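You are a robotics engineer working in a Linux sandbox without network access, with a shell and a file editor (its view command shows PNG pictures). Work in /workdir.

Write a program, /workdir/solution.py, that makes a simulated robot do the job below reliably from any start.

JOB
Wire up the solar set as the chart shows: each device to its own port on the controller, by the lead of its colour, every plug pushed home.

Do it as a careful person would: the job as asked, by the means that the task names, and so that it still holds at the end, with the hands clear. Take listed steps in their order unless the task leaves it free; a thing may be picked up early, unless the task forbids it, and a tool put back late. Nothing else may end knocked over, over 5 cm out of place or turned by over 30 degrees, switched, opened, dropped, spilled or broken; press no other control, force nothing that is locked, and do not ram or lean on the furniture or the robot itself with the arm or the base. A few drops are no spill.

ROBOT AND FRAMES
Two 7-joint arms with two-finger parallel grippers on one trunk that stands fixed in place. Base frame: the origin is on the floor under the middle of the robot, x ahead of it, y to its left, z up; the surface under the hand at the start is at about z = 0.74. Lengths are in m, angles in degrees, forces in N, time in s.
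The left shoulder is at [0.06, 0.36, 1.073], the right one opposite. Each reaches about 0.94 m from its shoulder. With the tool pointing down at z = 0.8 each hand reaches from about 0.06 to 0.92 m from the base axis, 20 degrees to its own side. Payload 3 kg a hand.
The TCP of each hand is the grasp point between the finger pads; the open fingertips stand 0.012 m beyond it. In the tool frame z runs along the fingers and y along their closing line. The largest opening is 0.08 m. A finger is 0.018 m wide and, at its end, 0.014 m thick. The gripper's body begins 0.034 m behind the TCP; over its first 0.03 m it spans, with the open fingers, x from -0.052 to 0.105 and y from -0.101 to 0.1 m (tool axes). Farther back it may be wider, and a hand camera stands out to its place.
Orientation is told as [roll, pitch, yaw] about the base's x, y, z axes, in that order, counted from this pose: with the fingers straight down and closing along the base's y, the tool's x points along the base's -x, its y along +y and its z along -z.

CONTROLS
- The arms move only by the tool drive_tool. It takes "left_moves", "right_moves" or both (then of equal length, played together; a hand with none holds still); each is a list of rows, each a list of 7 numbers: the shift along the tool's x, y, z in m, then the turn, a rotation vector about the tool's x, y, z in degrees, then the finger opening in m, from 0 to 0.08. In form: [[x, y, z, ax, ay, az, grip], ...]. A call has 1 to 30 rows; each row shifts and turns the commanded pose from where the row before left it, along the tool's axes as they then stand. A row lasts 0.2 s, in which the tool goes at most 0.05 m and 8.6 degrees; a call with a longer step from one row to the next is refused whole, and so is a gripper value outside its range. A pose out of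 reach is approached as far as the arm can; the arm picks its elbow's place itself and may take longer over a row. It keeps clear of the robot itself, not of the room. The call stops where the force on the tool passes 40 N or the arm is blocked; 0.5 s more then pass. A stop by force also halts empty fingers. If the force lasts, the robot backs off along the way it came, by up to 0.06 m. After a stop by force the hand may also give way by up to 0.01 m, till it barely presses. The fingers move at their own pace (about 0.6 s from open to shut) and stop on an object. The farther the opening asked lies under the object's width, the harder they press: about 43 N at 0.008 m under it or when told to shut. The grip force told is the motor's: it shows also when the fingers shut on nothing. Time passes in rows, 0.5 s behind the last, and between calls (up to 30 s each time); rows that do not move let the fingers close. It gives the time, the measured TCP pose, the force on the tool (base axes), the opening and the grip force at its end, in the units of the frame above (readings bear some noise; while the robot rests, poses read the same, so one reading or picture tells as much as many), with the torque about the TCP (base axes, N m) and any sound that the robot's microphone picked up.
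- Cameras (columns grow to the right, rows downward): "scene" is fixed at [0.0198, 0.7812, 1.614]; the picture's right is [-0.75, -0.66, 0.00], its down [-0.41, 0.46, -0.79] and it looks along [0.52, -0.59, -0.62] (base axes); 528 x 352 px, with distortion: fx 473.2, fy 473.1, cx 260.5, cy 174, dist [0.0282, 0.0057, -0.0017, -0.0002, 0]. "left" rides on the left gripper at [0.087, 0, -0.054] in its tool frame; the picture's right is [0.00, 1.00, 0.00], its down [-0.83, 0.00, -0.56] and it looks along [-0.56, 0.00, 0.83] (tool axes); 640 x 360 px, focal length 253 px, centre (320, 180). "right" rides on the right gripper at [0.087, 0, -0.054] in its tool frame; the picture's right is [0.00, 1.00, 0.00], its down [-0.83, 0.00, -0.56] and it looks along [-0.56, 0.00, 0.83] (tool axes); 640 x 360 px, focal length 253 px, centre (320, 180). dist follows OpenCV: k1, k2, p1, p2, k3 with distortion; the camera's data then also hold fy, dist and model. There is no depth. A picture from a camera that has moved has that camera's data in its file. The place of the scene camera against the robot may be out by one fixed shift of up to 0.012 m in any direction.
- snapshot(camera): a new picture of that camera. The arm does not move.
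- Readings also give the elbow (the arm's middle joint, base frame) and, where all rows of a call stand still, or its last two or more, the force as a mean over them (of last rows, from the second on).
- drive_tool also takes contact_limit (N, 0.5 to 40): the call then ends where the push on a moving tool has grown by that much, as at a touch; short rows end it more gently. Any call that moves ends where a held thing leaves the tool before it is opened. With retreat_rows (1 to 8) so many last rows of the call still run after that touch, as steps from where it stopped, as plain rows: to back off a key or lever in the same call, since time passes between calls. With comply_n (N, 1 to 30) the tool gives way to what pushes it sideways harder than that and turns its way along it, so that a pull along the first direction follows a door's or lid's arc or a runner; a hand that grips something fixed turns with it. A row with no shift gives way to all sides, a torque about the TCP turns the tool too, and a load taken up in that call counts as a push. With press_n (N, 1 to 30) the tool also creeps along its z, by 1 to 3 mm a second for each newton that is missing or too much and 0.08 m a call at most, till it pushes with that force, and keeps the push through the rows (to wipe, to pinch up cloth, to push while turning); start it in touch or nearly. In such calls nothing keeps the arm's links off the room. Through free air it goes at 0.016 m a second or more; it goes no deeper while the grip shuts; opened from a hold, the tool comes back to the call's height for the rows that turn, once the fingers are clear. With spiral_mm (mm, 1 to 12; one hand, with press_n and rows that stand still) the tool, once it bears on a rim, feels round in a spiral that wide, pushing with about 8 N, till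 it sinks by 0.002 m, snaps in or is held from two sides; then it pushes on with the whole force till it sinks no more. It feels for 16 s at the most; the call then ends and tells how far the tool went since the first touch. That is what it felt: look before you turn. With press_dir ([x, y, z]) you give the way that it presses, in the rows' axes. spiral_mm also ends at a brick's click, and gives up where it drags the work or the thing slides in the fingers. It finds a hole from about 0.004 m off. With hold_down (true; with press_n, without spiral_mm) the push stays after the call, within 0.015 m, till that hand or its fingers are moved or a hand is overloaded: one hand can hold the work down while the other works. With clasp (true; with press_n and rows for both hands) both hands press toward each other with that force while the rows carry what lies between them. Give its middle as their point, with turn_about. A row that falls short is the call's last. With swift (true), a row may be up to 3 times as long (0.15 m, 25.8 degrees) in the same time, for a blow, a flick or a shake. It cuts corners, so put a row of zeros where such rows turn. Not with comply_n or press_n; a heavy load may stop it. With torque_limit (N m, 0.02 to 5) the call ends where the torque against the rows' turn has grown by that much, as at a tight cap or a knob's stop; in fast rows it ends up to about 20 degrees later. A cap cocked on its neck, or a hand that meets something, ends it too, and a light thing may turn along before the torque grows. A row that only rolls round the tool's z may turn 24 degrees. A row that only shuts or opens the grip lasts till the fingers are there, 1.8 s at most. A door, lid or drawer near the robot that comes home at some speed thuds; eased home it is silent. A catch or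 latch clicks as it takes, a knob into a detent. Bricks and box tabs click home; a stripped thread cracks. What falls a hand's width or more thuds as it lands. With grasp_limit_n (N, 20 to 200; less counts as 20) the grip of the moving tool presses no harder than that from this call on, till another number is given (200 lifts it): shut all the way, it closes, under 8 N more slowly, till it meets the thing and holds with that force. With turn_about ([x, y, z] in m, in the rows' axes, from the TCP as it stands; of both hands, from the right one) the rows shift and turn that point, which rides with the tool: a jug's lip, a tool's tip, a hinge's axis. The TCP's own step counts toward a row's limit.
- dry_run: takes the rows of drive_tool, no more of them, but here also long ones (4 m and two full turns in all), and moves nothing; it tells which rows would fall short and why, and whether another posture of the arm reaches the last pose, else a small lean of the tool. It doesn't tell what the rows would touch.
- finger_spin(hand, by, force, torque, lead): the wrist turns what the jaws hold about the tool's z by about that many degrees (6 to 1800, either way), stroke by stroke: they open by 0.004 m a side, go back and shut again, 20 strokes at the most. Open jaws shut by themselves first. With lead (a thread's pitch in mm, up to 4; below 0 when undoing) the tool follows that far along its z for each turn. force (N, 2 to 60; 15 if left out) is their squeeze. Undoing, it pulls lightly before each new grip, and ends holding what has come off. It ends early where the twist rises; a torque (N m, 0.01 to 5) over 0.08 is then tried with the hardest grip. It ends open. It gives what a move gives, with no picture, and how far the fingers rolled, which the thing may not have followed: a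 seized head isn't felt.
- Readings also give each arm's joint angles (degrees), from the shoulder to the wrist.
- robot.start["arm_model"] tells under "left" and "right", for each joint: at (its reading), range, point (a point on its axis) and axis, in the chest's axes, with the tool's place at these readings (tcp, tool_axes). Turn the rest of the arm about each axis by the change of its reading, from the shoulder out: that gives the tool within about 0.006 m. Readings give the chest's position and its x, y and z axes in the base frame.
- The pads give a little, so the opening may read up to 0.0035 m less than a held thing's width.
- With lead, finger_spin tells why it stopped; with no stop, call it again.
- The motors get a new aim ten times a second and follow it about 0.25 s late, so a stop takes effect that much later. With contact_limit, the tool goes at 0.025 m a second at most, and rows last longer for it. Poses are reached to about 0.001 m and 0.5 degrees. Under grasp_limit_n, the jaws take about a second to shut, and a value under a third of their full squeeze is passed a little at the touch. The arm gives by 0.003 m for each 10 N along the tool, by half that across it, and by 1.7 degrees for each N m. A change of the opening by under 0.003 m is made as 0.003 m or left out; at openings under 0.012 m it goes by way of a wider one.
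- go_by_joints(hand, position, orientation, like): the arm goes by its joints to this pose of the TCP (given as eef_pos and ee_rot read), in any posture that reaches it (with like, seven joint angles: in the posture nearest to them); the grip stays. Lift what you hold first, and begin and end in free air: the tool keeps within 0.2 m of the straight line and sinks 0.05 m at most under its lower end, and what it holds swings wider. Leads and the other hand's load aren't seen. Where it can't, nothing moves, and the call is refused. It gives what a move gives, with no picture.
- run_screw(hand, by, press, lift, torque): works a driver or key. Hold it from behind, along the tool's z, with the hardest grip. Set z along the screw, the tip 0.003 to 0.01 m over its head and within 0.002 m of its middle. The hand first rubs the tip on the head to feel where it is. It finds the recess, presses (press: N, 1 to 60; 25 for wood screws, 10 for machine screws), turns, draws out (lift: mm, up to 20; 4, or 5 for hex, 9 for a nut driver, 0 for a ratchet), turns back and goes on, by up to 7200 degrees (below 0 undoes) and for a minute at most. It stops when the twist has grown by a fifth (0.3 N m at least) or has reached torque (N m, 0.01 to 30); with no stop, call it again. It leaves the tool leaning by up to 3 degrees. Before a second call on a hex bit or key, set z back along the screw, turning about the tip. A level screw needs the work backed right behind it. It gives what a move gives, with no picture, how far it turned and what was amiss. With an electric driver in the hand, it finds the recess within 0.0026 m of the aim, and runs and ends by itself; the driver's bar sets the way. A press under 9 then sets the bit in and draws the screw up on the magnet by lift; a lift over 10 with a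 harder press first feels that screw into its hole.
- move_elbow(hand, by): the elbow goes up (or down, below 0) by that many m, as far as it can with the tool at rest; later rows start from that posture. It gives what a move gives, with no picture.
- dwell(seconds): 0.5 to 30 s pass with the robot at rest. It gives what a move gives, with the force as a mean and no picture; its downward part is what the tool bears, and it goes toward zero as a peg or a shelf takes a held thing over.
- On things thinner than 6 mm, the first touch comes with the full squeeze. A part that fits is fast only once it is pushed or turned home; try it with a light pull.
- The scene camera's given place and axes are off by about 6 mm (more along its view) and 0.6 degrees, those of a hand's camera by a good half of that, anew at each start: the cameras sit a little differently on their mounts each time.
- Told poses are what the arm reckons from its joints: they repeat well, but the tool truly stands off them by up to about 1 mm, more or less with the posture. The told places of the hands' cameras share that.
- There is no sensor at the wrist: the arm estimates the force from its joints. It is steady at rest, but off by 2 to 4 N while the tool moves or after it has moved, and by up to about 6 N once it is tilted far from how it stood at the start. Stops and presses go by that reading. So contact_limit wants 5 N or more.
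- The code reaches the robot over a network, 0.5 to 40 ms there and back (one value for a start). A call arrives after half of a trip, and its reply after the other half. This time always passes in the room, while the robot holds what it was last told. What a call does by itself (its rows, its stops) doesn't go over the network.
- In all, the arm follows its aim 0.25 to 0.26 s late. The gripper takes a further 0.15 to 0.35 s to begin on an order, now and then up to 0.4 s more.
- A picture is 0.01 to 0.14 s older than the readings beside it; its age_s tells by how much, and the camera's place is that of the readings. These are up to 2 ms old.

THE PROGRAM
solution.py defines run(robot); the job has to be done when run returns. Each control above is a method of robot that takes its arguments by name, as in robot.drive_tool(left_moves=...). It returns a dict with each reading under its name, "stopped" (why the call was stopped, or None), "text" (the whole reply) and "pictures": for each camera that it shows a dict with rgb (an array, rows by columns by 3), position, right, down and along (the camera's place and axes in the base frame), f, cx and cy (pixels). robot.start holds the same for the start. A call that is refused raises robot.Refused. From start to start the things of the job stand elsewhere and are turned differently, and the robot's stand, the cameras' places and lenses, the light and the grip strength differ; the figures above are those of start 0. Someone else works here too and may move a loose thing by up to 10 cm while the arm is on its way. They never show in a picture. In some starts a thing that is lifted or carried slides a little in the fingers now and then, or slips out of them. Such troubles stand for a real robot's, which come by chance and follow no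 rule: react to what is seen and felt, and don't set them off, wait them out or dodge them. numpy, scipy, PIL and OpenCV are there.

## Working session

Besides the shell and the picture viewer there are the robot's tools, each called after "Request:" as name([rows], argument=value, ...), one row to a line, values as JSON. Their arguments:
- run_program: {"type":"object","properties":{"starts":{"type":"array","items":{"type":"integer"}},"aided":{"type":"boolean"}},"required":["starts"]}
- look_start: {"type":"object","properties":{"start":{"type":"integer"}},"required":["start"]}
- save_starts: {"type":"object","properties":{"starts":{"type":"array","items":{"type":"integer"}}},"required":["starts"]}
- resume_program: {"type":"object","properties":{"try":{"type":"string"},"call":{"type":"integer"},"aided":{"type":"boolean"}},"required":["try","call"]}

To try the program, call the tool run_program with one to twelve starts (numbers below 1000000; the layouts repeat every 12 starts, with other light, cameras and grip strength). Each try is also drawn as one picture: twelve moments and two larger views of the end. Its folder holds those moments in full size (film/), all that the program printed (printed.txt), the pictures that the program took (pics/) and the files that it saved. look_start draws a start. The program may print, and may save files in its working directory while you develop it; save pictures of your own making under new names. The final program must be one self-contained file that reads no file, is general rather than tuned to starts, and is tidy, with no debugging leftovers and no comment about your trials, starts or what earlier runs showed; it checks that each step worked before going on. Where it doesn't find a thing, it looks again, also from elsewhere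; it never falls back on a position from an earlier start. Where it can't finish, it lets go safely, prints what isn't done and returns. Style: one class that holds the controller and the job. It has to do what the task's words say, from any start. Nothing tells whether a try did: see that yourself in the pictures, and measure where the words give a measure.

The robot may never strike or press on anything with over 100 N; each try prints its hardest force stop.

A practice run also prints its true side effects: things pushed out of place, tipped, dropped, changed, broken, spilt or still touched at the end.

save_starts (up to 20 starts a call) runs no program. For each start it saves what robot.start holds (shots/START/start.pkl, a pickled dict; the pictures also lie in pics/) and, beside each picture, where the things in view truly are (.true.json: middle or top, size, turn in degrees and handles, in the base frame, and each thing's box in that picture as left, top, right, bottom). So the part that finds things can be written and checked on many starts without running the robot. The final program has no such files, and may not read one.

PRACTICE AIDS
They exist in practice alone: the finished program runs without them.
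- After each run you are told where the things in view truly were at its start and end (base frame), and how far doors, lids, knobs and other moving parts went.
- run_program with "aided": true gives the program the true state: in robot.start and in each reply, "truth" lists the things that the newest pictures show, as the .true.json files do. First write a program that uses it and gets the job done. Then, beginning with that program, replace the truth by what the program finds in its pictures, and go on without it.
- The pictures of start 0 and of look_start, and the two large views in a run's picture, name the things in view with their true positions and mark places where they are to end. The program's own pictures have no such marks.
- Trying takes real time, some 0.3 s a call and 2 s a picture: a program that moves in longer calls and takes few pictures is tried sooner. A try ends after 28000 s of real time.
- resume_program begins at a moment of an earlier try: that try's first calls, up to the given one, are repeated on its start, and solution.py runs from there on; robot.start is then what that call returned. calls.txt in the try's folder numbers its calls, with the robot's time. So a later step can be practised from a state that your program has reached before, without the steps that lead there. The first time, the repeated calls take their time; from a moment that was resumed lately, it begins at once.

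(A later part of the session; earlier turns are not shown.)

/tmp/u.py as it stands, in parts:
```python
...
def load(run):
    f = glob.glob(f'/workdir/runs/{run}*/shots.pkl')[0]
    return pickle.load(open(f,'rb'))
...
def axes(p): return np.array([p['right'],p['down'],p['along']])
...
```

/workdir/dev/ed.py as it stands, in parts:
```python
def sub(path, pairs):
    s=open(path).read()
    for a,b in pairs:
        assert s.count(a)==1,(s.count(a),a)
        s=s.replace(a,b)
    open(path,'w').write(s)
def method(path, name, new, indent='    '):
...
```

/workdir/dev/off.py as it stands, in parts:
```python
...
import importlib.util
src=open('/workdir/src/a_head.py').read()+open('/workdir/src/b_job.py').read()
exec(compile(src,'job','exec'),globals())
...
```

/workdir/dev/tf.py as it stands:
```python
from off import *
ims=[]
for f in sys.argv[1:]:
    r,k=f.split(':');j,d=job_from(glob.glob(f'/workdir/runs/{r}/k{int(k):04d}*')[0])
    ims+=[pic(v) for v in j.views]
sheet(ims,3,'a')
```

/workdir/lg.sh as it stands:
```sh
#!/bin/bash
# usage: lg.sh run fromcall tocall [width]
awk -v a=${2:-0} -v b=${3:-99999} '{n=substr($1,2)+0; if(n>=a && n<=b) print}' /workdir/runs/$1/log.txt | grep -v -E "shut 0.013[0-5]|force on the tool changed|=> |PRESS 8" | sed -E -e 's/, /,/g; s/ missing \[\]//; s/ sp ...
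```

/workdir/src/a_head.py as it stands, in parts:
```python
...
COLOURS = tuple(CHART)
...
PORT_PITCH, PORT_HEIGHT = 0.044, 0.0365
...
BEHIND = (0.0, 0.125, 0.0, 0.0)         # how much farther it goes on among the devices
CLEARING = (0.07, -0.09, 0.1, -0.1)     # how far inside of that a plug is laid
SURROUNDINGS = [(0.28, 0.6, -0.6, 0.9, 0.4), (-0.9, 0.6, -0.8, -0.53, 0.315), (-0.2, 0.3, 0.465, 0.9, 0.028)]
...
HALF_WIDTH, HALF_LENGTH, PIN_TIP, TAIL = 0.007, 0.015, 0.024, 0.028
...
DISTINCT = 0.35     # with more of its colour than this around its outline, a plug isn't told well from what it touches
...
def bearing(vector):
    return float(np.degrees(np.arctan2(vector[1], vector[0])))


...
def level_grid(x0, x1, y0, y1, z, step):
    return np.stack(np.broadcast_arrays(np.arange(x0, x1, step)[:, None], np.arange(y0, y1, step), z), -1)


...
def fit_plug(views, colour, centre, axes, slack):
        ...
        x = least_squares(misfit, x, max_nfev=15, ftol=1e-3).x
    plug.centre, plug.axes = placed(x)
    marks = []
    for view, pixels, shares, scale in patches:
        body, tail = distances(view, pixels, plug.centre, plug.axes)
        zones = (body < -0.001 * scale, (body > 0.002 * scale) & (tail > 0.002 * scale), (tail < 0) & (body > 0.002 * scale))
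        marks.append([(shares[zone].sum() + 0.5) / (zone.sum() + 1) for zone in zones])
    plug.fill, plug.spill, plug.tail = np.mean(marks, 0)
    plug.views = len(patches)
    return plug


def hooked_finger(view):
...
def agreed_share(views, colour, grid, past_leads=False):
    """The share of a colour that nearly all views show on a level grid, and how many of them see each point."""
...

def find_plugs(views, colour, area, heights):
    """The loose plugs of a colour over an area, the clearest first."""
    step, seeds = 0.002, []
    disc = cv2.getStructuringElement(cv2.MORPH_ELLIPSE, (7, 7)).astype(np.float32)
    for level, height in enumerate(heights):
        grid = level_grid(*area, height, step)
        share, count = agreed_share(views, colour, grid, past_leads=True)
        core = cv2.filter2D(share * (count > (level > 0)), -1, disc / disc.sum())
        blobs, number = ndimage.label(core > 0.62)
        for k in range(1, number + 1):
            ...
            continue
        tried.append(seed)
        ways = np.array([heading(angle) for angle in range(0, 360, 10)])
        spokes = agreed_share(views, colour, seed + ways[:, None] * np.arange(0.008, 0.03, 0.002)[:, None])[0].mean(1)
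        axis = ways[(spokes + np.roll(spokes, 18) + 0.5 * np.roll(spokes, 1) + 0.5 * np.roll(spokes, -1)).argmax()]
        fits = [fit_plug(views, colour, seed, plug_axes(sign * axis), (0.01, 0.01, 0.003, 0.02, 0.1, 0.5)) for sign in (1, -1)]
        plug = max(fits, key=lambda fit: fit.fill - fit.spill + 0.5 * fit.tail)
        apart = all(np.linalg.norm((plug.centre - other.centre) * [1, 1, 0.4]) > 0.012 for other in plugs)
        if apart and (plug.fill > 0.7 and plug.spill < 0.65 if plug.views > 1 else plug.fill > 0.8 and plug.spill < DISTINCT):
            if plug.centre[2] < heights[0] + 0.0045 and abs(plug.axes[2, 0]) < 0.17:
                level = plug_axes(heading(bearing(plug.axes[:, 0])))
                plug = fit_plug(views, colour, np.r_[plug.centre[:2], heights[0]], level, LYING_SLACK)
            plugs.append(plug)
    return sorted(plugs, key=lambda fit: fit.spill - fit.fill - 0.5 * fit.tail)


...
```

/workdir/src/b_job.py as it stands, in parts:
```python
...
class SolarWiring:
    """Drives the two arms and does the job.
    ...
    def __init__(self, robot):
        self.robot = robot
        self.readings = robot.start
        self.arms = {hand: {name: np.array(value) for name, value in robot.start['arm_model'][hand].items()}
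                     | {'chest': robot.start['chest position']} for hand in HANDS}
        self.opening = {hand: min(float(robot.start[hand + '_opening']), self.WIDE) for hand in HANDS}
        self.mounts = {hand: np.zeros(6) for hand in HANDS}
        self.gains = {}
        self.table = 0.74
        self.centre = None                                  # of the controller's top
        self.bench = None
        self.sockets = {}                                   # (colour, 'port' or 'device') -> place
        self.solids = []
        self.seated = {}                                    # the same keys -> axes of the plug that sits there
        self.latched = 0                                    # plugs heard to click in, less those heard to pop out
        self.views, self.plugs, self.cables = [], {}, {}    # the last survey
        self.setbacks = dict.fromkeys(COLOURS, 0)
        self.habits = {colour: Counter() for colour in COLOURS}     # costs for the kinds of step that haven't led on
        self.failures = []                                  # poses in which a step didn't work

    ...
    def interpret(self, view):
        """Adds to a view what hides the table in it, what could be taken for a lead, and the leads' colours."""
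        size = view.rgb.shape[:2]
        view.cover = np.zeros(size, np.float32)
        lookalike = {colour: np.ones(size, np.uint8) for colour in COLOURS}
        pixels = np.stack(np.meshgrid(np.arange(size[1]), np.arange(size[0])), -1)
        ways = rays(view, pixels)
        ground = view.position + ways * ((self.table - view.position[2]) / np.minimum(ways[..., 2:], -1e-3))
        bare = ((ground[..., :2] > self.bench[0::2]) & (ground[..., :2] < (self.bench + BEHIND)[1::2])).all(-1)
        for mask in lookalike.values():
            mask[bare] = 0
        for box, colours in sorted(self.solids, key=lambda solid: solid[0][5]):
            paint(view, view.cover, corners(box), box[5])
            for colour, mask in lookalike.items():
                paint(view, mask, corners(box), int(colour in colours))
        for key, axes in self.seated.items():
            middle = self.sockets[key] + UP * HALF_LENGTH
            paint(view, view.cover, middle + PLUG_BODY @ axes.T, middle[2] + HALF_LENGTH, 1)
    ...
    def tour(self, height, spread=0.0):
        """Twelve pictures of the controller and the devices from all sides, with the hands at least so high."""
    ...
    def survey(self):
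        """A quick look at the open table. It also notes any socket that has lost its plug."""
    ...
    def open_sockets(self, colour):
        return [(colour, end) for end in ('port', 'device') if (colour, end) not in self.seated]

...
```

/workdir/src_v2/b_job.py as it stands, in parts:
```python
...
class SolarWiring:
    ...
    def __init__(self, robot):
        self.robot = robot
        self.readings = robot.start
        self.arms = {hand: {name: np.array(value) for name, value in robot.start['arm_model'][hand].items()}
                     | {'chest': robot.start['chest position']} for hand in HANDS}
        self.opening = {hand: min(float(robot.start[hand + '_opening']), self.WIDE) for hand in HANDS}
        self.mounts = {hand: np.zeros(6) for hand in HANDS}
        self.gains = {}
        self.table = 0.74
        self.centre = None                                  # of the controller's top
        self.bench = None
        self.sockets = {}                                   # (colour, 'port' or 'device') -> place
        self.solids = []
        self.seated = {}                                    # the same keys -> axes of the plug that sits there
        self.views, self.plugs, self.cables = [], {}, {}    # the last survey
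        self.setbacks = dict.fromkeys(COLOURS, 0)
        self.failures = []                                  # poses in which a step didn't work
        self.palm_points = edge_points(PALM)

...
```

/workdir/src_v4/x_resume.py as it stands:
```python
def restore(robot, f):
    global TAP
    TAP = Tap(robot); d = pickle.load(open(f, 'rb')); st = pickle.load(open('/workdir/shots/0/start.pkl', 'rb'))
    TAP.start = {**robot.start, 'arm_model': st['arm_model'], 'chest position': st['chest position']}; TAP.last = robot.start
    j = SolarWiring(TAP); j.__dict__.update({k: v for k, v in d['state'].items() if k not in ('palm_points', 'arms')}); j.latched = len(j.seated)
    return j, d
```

View /workdir/v/a.png

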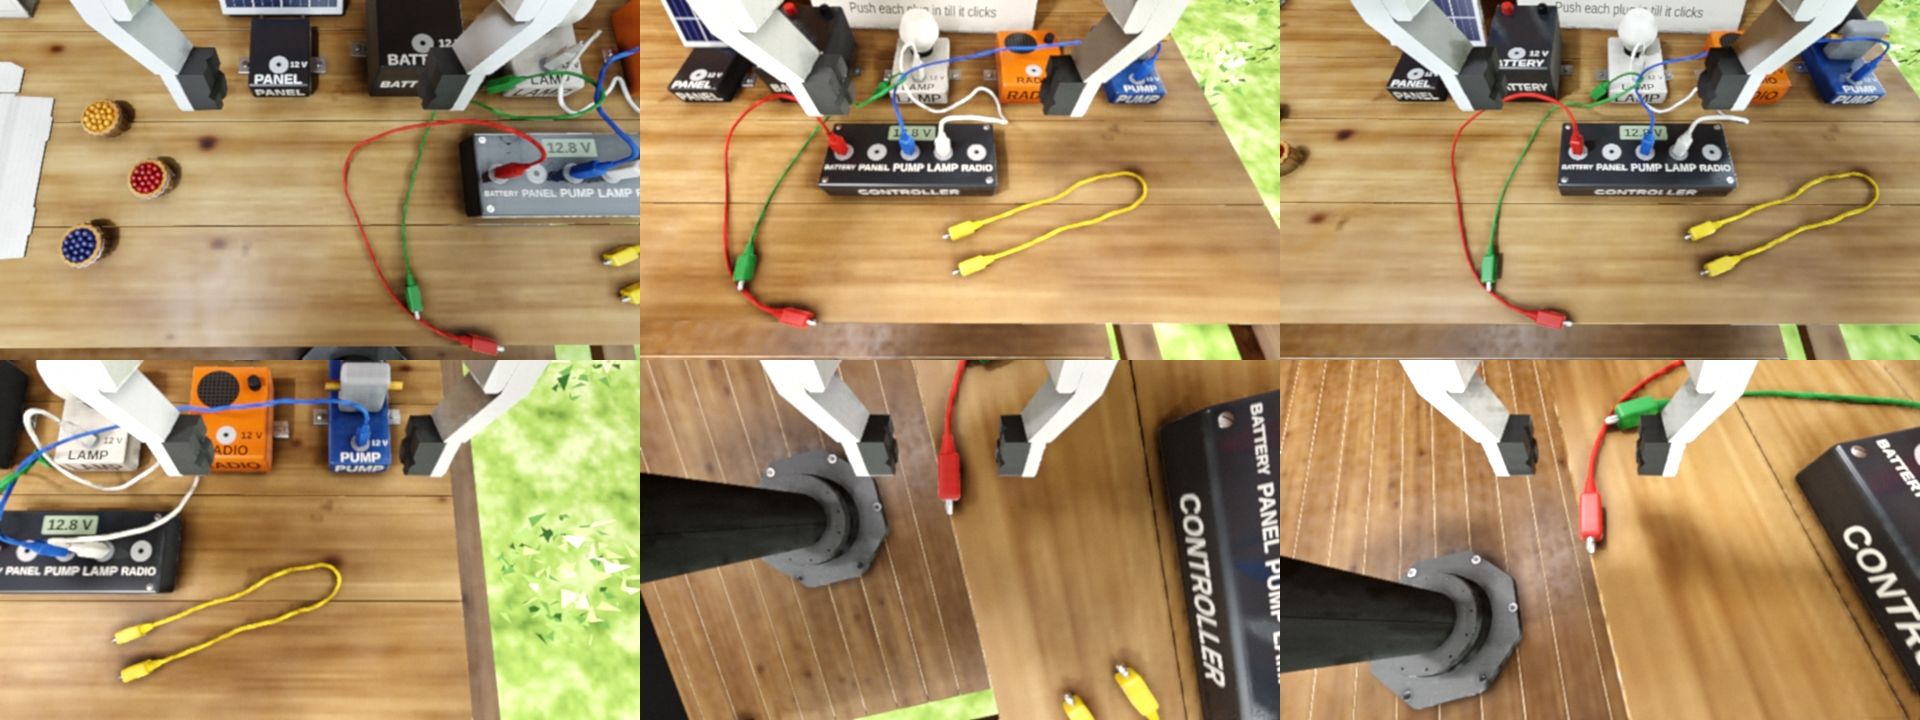

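```bash
cd /workdir/dev && export OMP_NUM_THREADS=1 OPENBLAS_NUM_THREADS=1 && ls ../runs/029_start54 | grep -E "k0[4-9]|k1" | tr '\n' ' '; python3 tf.py 029_start54:465 029_start54:694 029_start54:757 029_start54:823 029_start54:889; ../lg.sh 029_start54 455 1015 200 | grep -E "SURVEY|TOUR|move failed|STOP"
```

```text
k0412_survey.pkl k0424_held.pkl k0457_survey.pkl k0465_takefail.pkl k0481_survey.pkl k0523_tour.pkl k0551_survey.pkl k0593_tour.pkl k0618_survey.pkl k0660_tour.pkl k0685_survey.pkl k0694_takefail.pkl k0710_survey.pkl k0752_tour.pkl k0757_takefail.pkl k0773_survey.pkl k0815_tour.pkl k0823_takefail.pkl k0839_survey.pkl k0881_tour.pkl k0889_takefail.pkl k0905_survey.pkl k0947_tour.pkl k0972_survey.pkl k1014_tour.pkl k1025_held.pkl k1051_survey.pkl k1081_survey.pkl k1093_held.pkl k1119_survey.pkl 457 SURVEY y[-106,-91,7]@126 y[-154,-109,7]@127
465 move failed right off [-0.2,-0.1,5.8] 0 0 goal [-150,-114,18] -68 F [-2.1,-1.0,4.7]
481 SURVEY y[-154,-110,7]@127 y[-106,-91,7]@126
523 TOUR y[-154,-110,7]@128 y[-106,-91,7]@126
535 move failed right off [-0.3,-0.4,7.5] 0 0 goal [-78,-183,17] -54 F [0.1,0.1,0.1]
551 SURVEY y[-98,-162,7]@-10 missing ['yellow']
593 TOUR y[-99,-162,7]@-8 missing ['yellow']
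618 SURVEY y[-93,-156,7]@161 y[-104,-180,7]@175
660 TOUR y[-104,-180,7]@175 y[-93,-156,7]@160
685 SURVEY y[-7,-235,12]@179 y[-73,-226,13]@177
710 SURVEY y[50,-240,7]@-5 y[-51,-224,7]@167
752 TOUR y[-49,-225,7]@169 y[-70,-221,8]@25/0.4
773 SURVEY y[52,-240,7]@-6 y[-47,-225,7]@168
815 TOUR y[-48,-225,7]@169 y[50,-240,7]@-5
839 SURVEY y[55,-238,7]@-6 y[-48,-224,7]@169
881 TOUR y[51,-237,7]@-6 y[-51,-224,7]@170
905 SURVEY y[-64,-222,7]@9 missing ['yellow']
947 TOUR y[-68,-222,8]@14/0.2 missing ['yellow']
972 SURVEY y[-67,-214,7]@160 y[-69,-248,7]@-172
1014 TOUR y[-68,-214,7]@160 y[-69,-248,7]@-170
```

View /workdir/v/a.png

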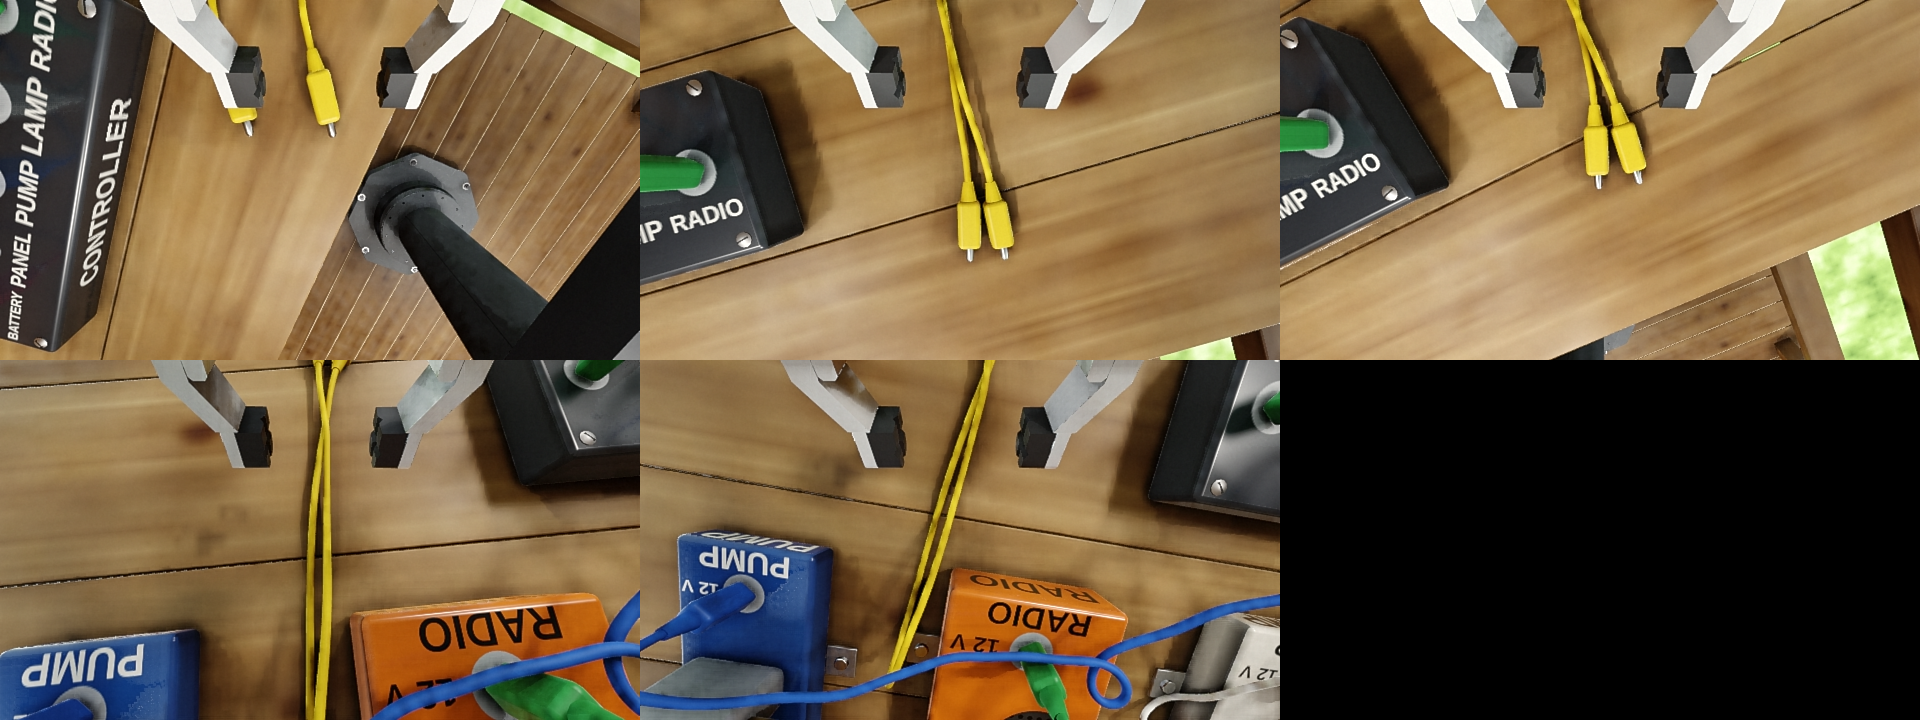

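```bash
cd /workdir && nproc && free -g | head -2 && cp -r src src_v5 && ls runs/02[39]_*/k*survey.pkl runs/018_*/k*survey.pkl | wc -l && ls runs/02[39]_*/k*tour.pkl runs/018_*/k*tour.pkl | wc -l; cat dev/ed.py; cat runs/029_start56/printed.txt | head -60 | cut -c1-200
```

```text
2
               total        used        free      shared  buff/cache   available
Mem:               3           0           2           0           0           3
632
98
def sub(path, pairs):
    s=open(path).read()
    for a,b in pairs:
        assert s.count(a)==1,(s.count(a),a)
        s=s.replace(a,b)
    open(path,'w').write(s)
def method(path, name, new, indent='    '):
    "replace a whole def"
    import re
    s=open(path).read()
    m=re.search(rf'^{indent}def {name}\(.*?(?=^{indent}def |^{indent}# ----|^def |^class |^# ----|\Z)',s,re.S|re.M)
    assert m,name
    tail=m.group(0)[len(m.group(0).rstrip('\n')):]
    open(path,'w').write(s[:m.start()]+new.strip('\n')+tail+s[m.end():])
All five leads are plugged in.
w+ w+t w+ b+ T b+ r+ r- T r- T r-t T r- g+ T g- T H H g-c T g+c T g+ T y+d T y+d T y-d T y+ T y+t y+ T r+ 3145s real 4783sls: cannot access 'runs/018_*/k*tour.pkl': No such file or directory
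```

```bash
cd /workdir && export OMP_NUM_THREADS=1 OPENBLAS_NUM_THREADS=1 && cat > dev/cmp.py <<'E'
import sys,pickle,glob,time,os
import numpy as np, cv2
tag,part=sys.argv[1],int(sys.argv[2])
src=open('/workdir/src/a_head.py').read()+open('/workdir/src/b_job.py').read()
src=src.replace("    plug.views = len(patches)\n","""    plug.views = len(patches)
    nose = plug.centre + np.stack(np.broadcast_arrays(np.linspace(0.019, 0.034, 6)[:, None], np.linspace(-0.005, 0.005, 5), 0.0), -1) @ plug.axes.T
    plug.nose = agreed_share(views, colour, nose)[0].mean()
""")
if tag=='b':
    a="bare = ((ground[..., :2] > self.bench[0::2])"; assert a in src
    src=src.replace(a,"bare = ((ground[..., :2] > self.bench[0::2] - [0.03, 0])")
exec(compile(src,'job','exec'),globals())
cv2.setNumThreads(1)
st=pickle.load(open('/workdir/shots/0/start.pkl','rb'))
F=sorted(glob.glob('/workdir/runs/02[39]_*/k*survey.pkl'))[part::2]
out={}
for f in F:
    d=pickle.load(open(f,'rb'))
    j=SolarWiring(Record(start=st));j.__dict__.update({k:v for k,v in d['state'].items() if k not in ('palm_points','arms')});j.readings=d['readings']
    V=[j.interpret(Record(**{**w,'rgb':cv2.imdecode(w['rgb'],1).astype(np.float32)})) for w in d['views']]
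    R={}
    for c in COLOURS:
        n=len(j.open_sockets(c))
        if n: R[c]=(n,[(np.round((p.centre-np.r_[j.centre[:2],j.table])*1000,1),bearing(p.axes[:,0]),p.fill,p.spill,p.tail,getattr(p,'nose',-1),p.views) for p in find_plugs(V,c,j.bench,j.table+HALF_WIDTH+np.array([0.0,0.012,0.024,PORT_HEIGHT]))])
    out[f]=R
pickle.dump(out,open(f'/workdir/v/cmp_{tag}{part}.pkl','wb'))
E
(for t in a b; do python3 dev/cmp.py $t 0 & python3 dev/cmp.py $t 1; wait; done) 2>&1 | tail -5; ls -la v/cmp*
```

```text
Still running in the background as job /tmp/bash_jobs.1000/dd2cc7198a1f (pid 8131).
```

```bash
cd /workdir; J=/tmp/bash_jobs.1000/dd2cc7198a1f; cat $J/rc $J/stdout $J/stderr 2>&1 | tail; ls -la v/cmp* 2>&1; ps aux | grep cmp.py | grep -v grep; diff -r src src_v5 && echo same
```

```text
cat: /tmp/bash_jobs.1000/dd2cc7198a1f/rc: No such file or directory
-rw-r--r-- 1 agent agent 148782 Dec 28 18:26 v/cmp_a0.pkl
-rw-r--r-- 1 agent agent 150611 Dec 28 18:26 v/cmp_a1.pkl
same
```

```bash
cd /workdir && cat > dev/cmp2.py <<'E'
import pickle,numpy as np,sys
def load(t): return {**pickle.load(open(f'/workdir/v/cmp_{t}0.pkl','rb')),**pickle.load(open(f'/workdir/v/cmp_{t}1.pkl','rb'))}
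A=load('a')
rows=[(f,c,k<n,p) for f in sorted(A) for c,(n,ps) in A[f].items() for k,p in enumerate(ps)]
fill=np.array([r[3][2] for r in rows]);nose=np.array([r[3][5] for r in rows])
print(len(rows),'fill pct',np.percentile(fill,[1,2,5,10,50]).round(2),'nose pct',np.percentile(nose,[50,90,95,98,99]).round(2))
seen=set()
for f,c,used,p in rows:
    key=(f.split('/')[-2],c,tuple((p[0]//12).astype(int)[:2]))
    if (p[2]<0.83 or p[5]>0.45) and key not in seen:
        seen.add(key);print(f.split('/')[-2][-2:],f[-15:-11],c[0],'U' if used else '-',p[0].round().astype(int).tolist(),round(p[1]),'fill %.2f spill %.2f tail %.2f nose %.2f v%d'%p[2:])
E
python3 dev/cmp2.py | head -90
```

```text
1925 fill pct [0.73 0.82 0.88 0.91 0.96] nose pct [0.   0.03 0.06 0.1  0.27]
36 0321 b - [-117, 148, 7] 66 fill 0.00 spill 1.00 tail 0.00 nose -1.00 v0
37 0132 y - [-125, -260, 3] 98 fill 0.71 spill 0.06 tail 0.87 nose 0.27 v3
39 0244 r U [-9, 165, 7] -98 fill 0.82 spill 0.00 tail 0.85 nose 0.00 v3
40 0064 g - [-126, 166, 32] -72 fill 0.82 spill 0.00 tail 0.54 nose 0.00 v2
41 0101 b - [-48, 215, 34] -99 fill 0.82 spill 0.00 tail 0.50 nose 0.00 v2
41 0140 b - [-48, 215, 34] -99 fill 0.81 spill 0.00 tail 0.50 nose 0.00 v2
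43 0244 r U [-4, 156, 7] -92 fill 0.81 spill 0.01 tail 0.91 nose 0.00 v3
46 0479 b U [40, -206, 15] -86 fill 0.73 spill 0.07 tail 0.41 nose 0.00 v3
46 0544 b U [35, -212, 22] -112 fill 0.78 spill 0.06 tail 0.48 nose 0.00 v3
46 0891 y U [-106, -204, 7] 73 fill 0.83 spill 0.00 tail 0.94 nose 0.00 v3
49 0064 r - [51, 433, 7] -91 fill 0.70 spill 0.05 tail 0.70 nose 0.03 v2
49 0141 y - [-126, -261, 3] 99 fill 0.71 spill 0.06 tail 0.94 nose 0.21 v3
49 0179 r - [51, 431, 7] -91 fill 0.68 spill 0.06 tail 0.70 nose 0.01 v2
52 0064 g - [-126, 167, 31] -63 fill 0.75 spill 0.00 tail 0.17 nose 0.00 v2
52 0488 y - [-102, -116, 32] 53 fill 0.70 spill 0.23 tail 0.97 nose 0.00 v2
52 0555 y - [64, 97, 53] 100 fill 0.75 spill 0.13 tail 0.96 nose 0.09 v2
54 0551 y U [-98, -162, 7] -10 fill 0.83 spill 0.74 tail 0.93 nose 0.39 v3
54 0618 y - [-34, -186, 7] 157 fill 0.72 spill 0.11 tail 0.95 nose 0.21 v3
54 0685 y U [-7, -235, 12] 179 fill 0.77 spill 0.04 tail 0.98 nose 0.46 v3
54 0710 y U [50, -240, 7] -5 fill 0.71 spill 0.09 tail 0.94 nose 0.48 v3
54 0710 y U [-51, -224, 7] 167 fill 0.83 spill 0.28 tail 0.89 nose 0.73 v3
54 0773 y U [52, -240, 7] -6 fill 0.73 spill 0.09 tail 0.94 nose 0.41 v3
54 0773 y U [-47, -225, 7] 168 fill 0.81 spill 0.19 tail 0.96 nose 0.85 v3
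54 0773 y - [-66, -222, 7] 0 fill 0.92 spill 0.62 tail 0.94 nose 0.48 v3
54 0972 y - [64, -236, 7] -3 fill 0.71 spill 0.08 tail 0.97 nose 0.19 v3
54 0972 y - [-17, -233, 7] -179 fill 0.72 spill 0.14 tail 0.84 nose 0.01 v3
55 0248 r U [-4, 156, 7] -91 fill 0.82 spill 0.00 tail 0.89 nose 0.00 v3
55 0393 r U [80, 2, 14] 5 fill 0.73 spill 0.08 tail 0.50 nose 0.00 v2
56 0762 g - [56, -23, 30] -100 fill 0.83 spill 0.17 tail 0.86 nose 0.02 v2
56 1188 y - [61, -121, 52] -11 fill 0.72 spill 0.27 tail 0.91 nose 0.00 v2
56 1188 y - [66, -89, 7] 138 fill 0.00 spill 1.00 tail 0.00 nose -1.00 v0
56 1259 r - [7, 29, 44] 35 fill 0.81 spill 0.09 tail 0.50 nose 0.00 v1
56 1297 r - [-1, 20, 41] -121 fill 0.73 spill 0.09 tail 0.50 nose 0.11 v2
58 0248 r U [-11, 174, 7] 79 fill 0.86 spill 0.63 tail 0.98 nose 0.52 v3
58 0421 r U [-14, 172, 11] 85 fill 0.82 spill 0.41 tail 0.90 nose 0.18 v3
```

```bash
cd /workdir && while pgrep -f cmp.py >/dev/null; do sleep 5; done; cat > dev/cmp3.py <<'E'
import pickle,numpy as np,sys
def load(t): return {**pickle.load(open(f'/workdir/v/cmp_{t}0.pkl','rb')),**pickle.load(open(f'/workdir/v/cmp_{t}1.pkl','rb'))}
A=load('a');B=load('b');seen=set()
S=lambda n,ps:[(p[0].round().astype(int).tolist(),round(p[1]),round(float(p[2]),2),round(float(p[3]),2)) for p in ps[:n]]
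for f in sorted(A):
    for c,(n,ps) in A[f].items():
        qs=B[f][c][1]
        if len(ps[:n])!=len(qs[:n]) or any(min(np.linalg.norm(p[0]-q[0]) for q in qs[:n])>2 for p in ps[:n]):
            print(f.split('/')[-2][-2:],f[-15:-11],c[0],S(n,ps),'->',S(n,qs))
E
python3 dev/cmp3.py | head -40
```

```text
56 0325 r [([-193, 108, 22], -103, 0.96, 0.02)] -> [([-194, 113, 7], -103, 0.99, 0.0)]
56 0350 r [([-193, 108, 23], -103, 0.95, 0.02)] -> [([-194, 114, 7], -103, 0.98, 0.0)]
56 0416 r [([-193, 108, 24], -103, 0.95, 0.01)] -> [([-194, 114, 7], -103, 0.98, 0.0)]
56 0482 r [([-193, 108, 23], -103, 0.96, 0.01)] -> [([-194, 114, 7], -103, 0.98, 0.0)]
56 0482 g [([-142, 188, 7], -174, 0.96, 0.0), ([116, 57, 26], 147, 0.89, 0.11)] -> [([-142, 188, 7], -174, 0.96, 0.0), ([128, 59, 16], 147, 0.93, 0.17)]
56 0548 r [([-193, 110, 18], -104, 0.97, 0.01)] -> [([-194, 114, 7], -103, 0.98, 0.0)]
58 0315 r [([-8, 173, 7], 58, 0.94, 0.54)] -> [([-11, 169, 7], -120, 0.94, 0.53)]
58 0554 r [([-18, 165, 12], -84, 0.98, 0.31)] -> [([-17, 166, 14], -84, 0.96, 0.3)]
```

```bash
cd /workdir/dev && export OMP_NUM_THREADS=1 OPENBLAS_NUM_THREADS=1 && python3 - <<'E'
from ed import sub
sub('/workdir/src/a_head.py',[
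("CLEARING = (0.07,", "OVERHANG = 0.03                         # how far a plug may stick out over its front edge\nCLEARING = (0.07,"),
("# how far inside of that a plug is laid","# how far inside of its edges a plug is laid"),
('''def find_plugs(views, colour, area, heights):
''','''def is_plug(views, fit):
    """Whether a fit is filled well enough. A doubled cable fills it too, but goes on where the pin would be."""
    nose = fit.centre + level_grid(0.019, 0.035, -0.005, 0.006, 0.0, 0.0025) @ fit.axes.T
    fill = fit.fill - 0.25 * agreed_share(views, fit.colour, nose)[0].mean()
    return fill > 0.7 and fit.spill < 0.65 if fit.views > 1 else fill > 0.8 and fit.spill < DISTINCT


def find_plugs(views, colour, area, heights):
'''),
("        if apart and (plug.fill > 0.7 and plug.spill < 0.65 if plug.views > 1 else plug.fill > 0.8 and plug.spill < DISTINCT):\n",
 "        if apart and is_plug(views, plug):\n"),
])
sub('/workdir/src/b_job.py',[
("        bare = ((ground[..., :2] > self.bench[0::2]) & (ground[..., :2] < (self.bench + BEHIND)[1::2])).all(-1)\n",
 "        top = self.bench + BEHIND - [OVERHANG, 0, 0, 0]\n        bare = ((ground[..., :2] > top[0::2]) & (ground[..., :2] < top[1::2])).all(-1)\n")])
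E
cat > cmp4.py <<'E'
import sys,pickle,glob
import numpy as np, cv2
ver=sys.argv[1]
exec(compile(open(f'/workdir/{ver}/a_head.py').read()+open(f'/workdir/{ver}/b_job.py').read(),'job','exec'),globals())
cv2.setNumThreads(1)
st=pickle.load(open('/workdir/shots/0/start.pkl','rb'))
F=sorted(glob.glob('/workdir/runs/029_*/k*tour.pkl')+glob.glob('/workdir/runs/029_start5[468]/k*survey.pkl'))
out={}
for f in F:
    d=pickle.load(open(f,'rb'))
    j=SolarWiring(Record(start=st));j.__dict__.update({k:v for k,v in d['state'].items() if k not in ('palm_points','arms')});j.readings=d['readings']
    V=[j.interpret(Record(**{**w,'rgb':cv2.imdecode(w['rgb'],1).astype(np.float32)})) for w in d['views']]
    area,H=(j.bench+BEHIND,np.arange(0,0.09,0.009)) if 'tour' in f else (j.bench,np.array([0.0,0.012,0.024,PORT_HEIGHT]))
    out[f]={c:(len(j.open_sockets(c)),[(np.round((p.centre-np.r_[j.centre[:2],j.table])*1000,1),bearing(p.axes[:,0]),p.fill,p.spill) for p in find_plugs(V,c,area,j.table+HALF_WIDTH+H)]) for c in COLOURS if j.open_sockets(c)}
pickle.dump(out,open(f'/workdir/v/cmp4_{ver}.pkl','wb'))
E
(python3 cmp4.py src & python3 cmp4.py src_v5; wait) 2>&1 | tail -5
sed -e "s#^def load.*#def load(t): return pickle.load(open(f'/workdir/v/cmp4_{t}.pkl','rb'))#" -e "s#A=load('a');B=load('b')#A=load('src_v5');B=load('src')#" -e "s#f\[-15:-11\]#f.split('/')[-1][1:-4]#" cmp3.py > cmp5.py; python3 cmp5.py | head -40
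```

```text
Still running in the background as job /tmp/bash_jobs.1000/1db6a5681a9a (pid 8375).
```

```bash
cd /workdir; J=/tmp/bash_jobs.1000/1db6a5681a9a; for i in $(seq 110); do [ -f $J/rc ] && break; sleep 5; done; cat $J/rc $J/stdout $J/stderr 2>&1 | cut -c1-260; diff -r src_v5 src
```

```text
0
54 0551_survey y [([-98, -162, 7], -10, 0.83, 0.74)] -> []
54 0685_survey y [([-7, -235, 12], 179, 0.77, 0.04), ([-72, -226, 13], 177, 0.95, 0.56)] -> [([-72, -226, 13], 176, 0.95, 0.57)]
54 0710_survey y [([50, -240, 7], -5, 0.71, 0.09), ([-51, -224, 7], 167, 0.83, 0.28)] -> [([-70, -217, 12], 167, 0.93, 0.6)]
54 0752_tour y [([-49, -225, 7], 169, 0.81, 0.2), ([-70, -221, 8], 25, 0.96, 0.6)] -> [([-70, -221, 8], 25, 0.96, 0.6)]
54 0773_survey y [([52, -240, 7], -6, 0.73, 0.09), ([-47, -225, 7], 168, 0.81, 0.19)] -> [([-66, -222, 7], 1, 0.92, 0.62)]
54 0815_tour y [([-48, -225, 7], 169, 0.79, 0.18), ([50, -240, 7], -5, 0.7, 0.1)] -> [([-67, -222, 7], 3, 0.91, 0.55)]
54 0839_survey y [([54, -238, 7], -6, 0.77, 0.11), ([-48, -224, 7], 169, 0.82, 0.18)] -> [([-65, -222, 7], 2, 0.93, 0.59)]
54 0881_tour y [([51, -238, 7], -6, 0.74, 0.09), ([-50, -224, 7], 170, 0.82, 0.21)] -> [([-67, -221, 7], 8, 0.92, 0.55)]
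56 0325_survey r [([-193, 108, 22], -103, 0.96, 0.02)] -> [([-194, 113, 7], -103, 0.99, 0.0)]
56 0350_survey r [([-193, 108, 23], -103, 0.95, 0.02)] -> [([-194, 114, 7], -103, 0.98, 0.0)]
56 0392_tour r [([-193, 110, 20], -103, 0.97, 0.01)] -> [([-194, 114, 7], -103, 0.94, 0.0)]
56 0416_survey r [([-193, 108, 24], -103, 0.95, 0.01)] -> [([-194, 114, 7], -103, 0.98, 0.0)]
56 0458_tour r [([-193, 109, 20], -103, 0.97, 0.01)] -> [([-194, 114, 7], -102, 0.95, 0.0)]
56 0482_survey r [([-193, 108, 23], -103, 0.96, 0.01)] -> [([-194, 114, 7], -103, 0.98, 0.0)]
56 0482_survey g [([-142, 188, 7], -174, 0.96, 0.0), ([116, 57, 26], 147, 0.89, 0.11)] -> [([-142, 188, 7], -174, 0.96, 0.0), ([128, 59, 16], 147, 0.93, 0.17)]
56 0524_tour r [([-193, 109, 20], -103, 0.97, 0.01)] -> [([-194, 114, 7], -102, 0.95, 0.01)]
56 0548_survey r [([-193, 110, 18], -104, 0.97, 0.01)] -> [([-194, 114, 7], -103, 0.98, 0.0)]
58 0315_survey r [([-8, 173, 7], 58, 0.94, 0.54)] -> [([-11, 169, 7], -120, 0.94, 0.53)]
58 0554_survey r [([-18, 165, 12], -84, 0.98, 0.31)] -> [([-17, 166, 14], -84, 0.96, 0.3)]
diff -r src_v5/a_head.py src/a_head.py
34c34,35
< CLEARING = (0.07, -0.09, 0.1, -0.1)     # how far inside of that a plug is laid
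---
> OVERHANG = 0.03                         # how far a plug may stick out over its front edge
> CLEARING = (0.07, -0.09, 0.1, -0.1)     # how far inside of its edges a plug is laid
378a380,386
> def is_plug(views, fit):
>     """Whether a fit is filled well enough. A doubled cable fills it too, but goes on where the pin would be."""
>     nose = fit.centre + level_grid(0.019, 0.035, -0.005, 0.006, 0.0, 0.0025) @ fit.axes.T
>     fill = fit.fill - 0.25 * agreed_share(views, fit.colour, nose)[0].mean()
>     return fill > 0.7 and fit.spill < 0.65 if fit.views > 1 else fill > 0.8 and fit.spill < DISTINCT
> 
> 
403c411
<         if apart and (plug.fill > 0.7 and plug.spill < 0.65 if plug.views > 1 else plug.fill > 0.8 and plug.spill < DISTINCT):
---
>         if apart and is_plug(views, plug):
diff -r src_v5/b_job.py src/b_job.py
266c266,267
<         bare = ((ground[..., :2] > self.bench[0::2]) & (ground[..., :2] < (self.bench + BEHIND)[1::2])).all(-1)
---
>         top = self.bench + BEHIND - [OVERHANG, 0, 0, 0]
>         bare = ((ground[..., :2] > top[0::2]) & (ground[..., :2] < top[1::2])).all(-1)
```

```bash
cd /workdir/dev && export OMP_NUM_THREADS=1 OPENBLAS_NUM_THREADS=1 && python3 - <<'E'
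from ed import method
method('/workdir/src/a_head.py','is_plug','''
def is_plug(views, fit):
    """Whether a fit is filled well enough. A doubled cable fills it too, but goes on where the pin would be."""
    if fit.spill >= DISTINCT:
        return fit.views > 1 and fit.fill > 0.7 and fit.spill < 0.65
    nose = fit.centre + level_grid(0.019, 0.035, -0.005, 0.006, 0.0, 0.0025) @ fit.axes.T
    return fit.fill - 0.25 * agreed_share(views, fit.colour, nose)[0].mean() > (0.7 if fit.views > 1 else 0.8)
''',indent='')
E
sed -e "s#^F=.*#F=sorted(glob.glob('/workdir/runs/029_start54/k0[5-8]*[yr].pkl'))#" cmp4.py > cmp4b.py && python3 cmp4b.py src && python3 - <<'E'
import pickle
B=pickle.load(open('/workdir/v/cmp4_src.pkl','rb'))
for f in sorted(B): print(f.split('/')[-1][1:-4],[(p[0].round().astype(int).tolist(),round(float(p[2]),2),round(float(p[3]),2)) for p in B[f]['yellow'][1]])
E
cd /workdir && ./mk.sh final && awk '{ if (length($0)>m) m=length($0) } END {print m}' solution.py; grep -n -i -E "open\(|pickle|truth|debug|trial|earlier run|start [0-9]" solution.py; sed -n 374,390p solution.py; python3 -m pyflakes solution.py 2>&1 | head
```

```text
0523_tour [([-154, -110, 7], 0.83, 0.0), ([-106, -91, 7], 0.83, 0.0)]
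0551_survey [([-98, -162, 7], 0.83, 0.74)]
0593_tour [([-99, -162, 7], 0.87, 0.62)]
0618_survey [([-93, -156, 7], 0.98, 0.04), ([-104, -180, 7], 0.98, 0.07), ([-34, -186, 7], 0.72, 0.11)]
0660_tour [([-104, -180, 7], 0.97, 0.16), ([-93, -156, 7], 0.95, 0.18)]
0685_survey [([-72, -226, 13], 0.95, 0.57)]
0710_survey [([-70, -217, 12], 0.93, 0.6)]
0752_tour [([-70, -221, 8], 0.96, 0.6)]
0773_survey [([-66, -222, 7], 0.92, 0.62)]
0815_tour [([-67, -222, 7], 0.91, 0.55)]
0839_survey [([-65, -222, 7], 0.93, 0.59)]
0881_tour [([-67, -221, 7], 0.92, 0.55)]
1401 solution.py
130
    seen = np.array([sample(view, known(view, colour, height, past_leads).astype(np.float32), grid) > 0.5 for view in views])
    shares = np.sort(np.where(seen, [sample(view, view.shares[colour], grid) for view in views], 1.0), 0)
    count = seen.sum(0)
    return np.take_along_axis(shares, count[None] // 5, 0)[0] * (count > 0), count


def is_plug(views, fit):
    """Whether a fit is filled well enough. A doubled cable fills it too, but goes on where the pin would be."""
    if fit.spill >= DISTINCT:
        return fit.views > 1 and fit.fill > 0.7 and fit.spill < 0.65
    nose = fit.centre + level_grid(0.019, 0.035, -0.005, 0.006, 0.0, 0.0025) @ fit.axes.T
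    return fit.fill - 0.25 * agreed_share(views, fit.colour, nose)[0].mean() > (0.7 if fit.views > 1 else 0.8)


def find_plugs(views, colour, area, heights):
    """The loose plugs of a colour over an area, the clearest first."""
    step, seeds = 0.002, []
python3.13: No module named pyflakes
```

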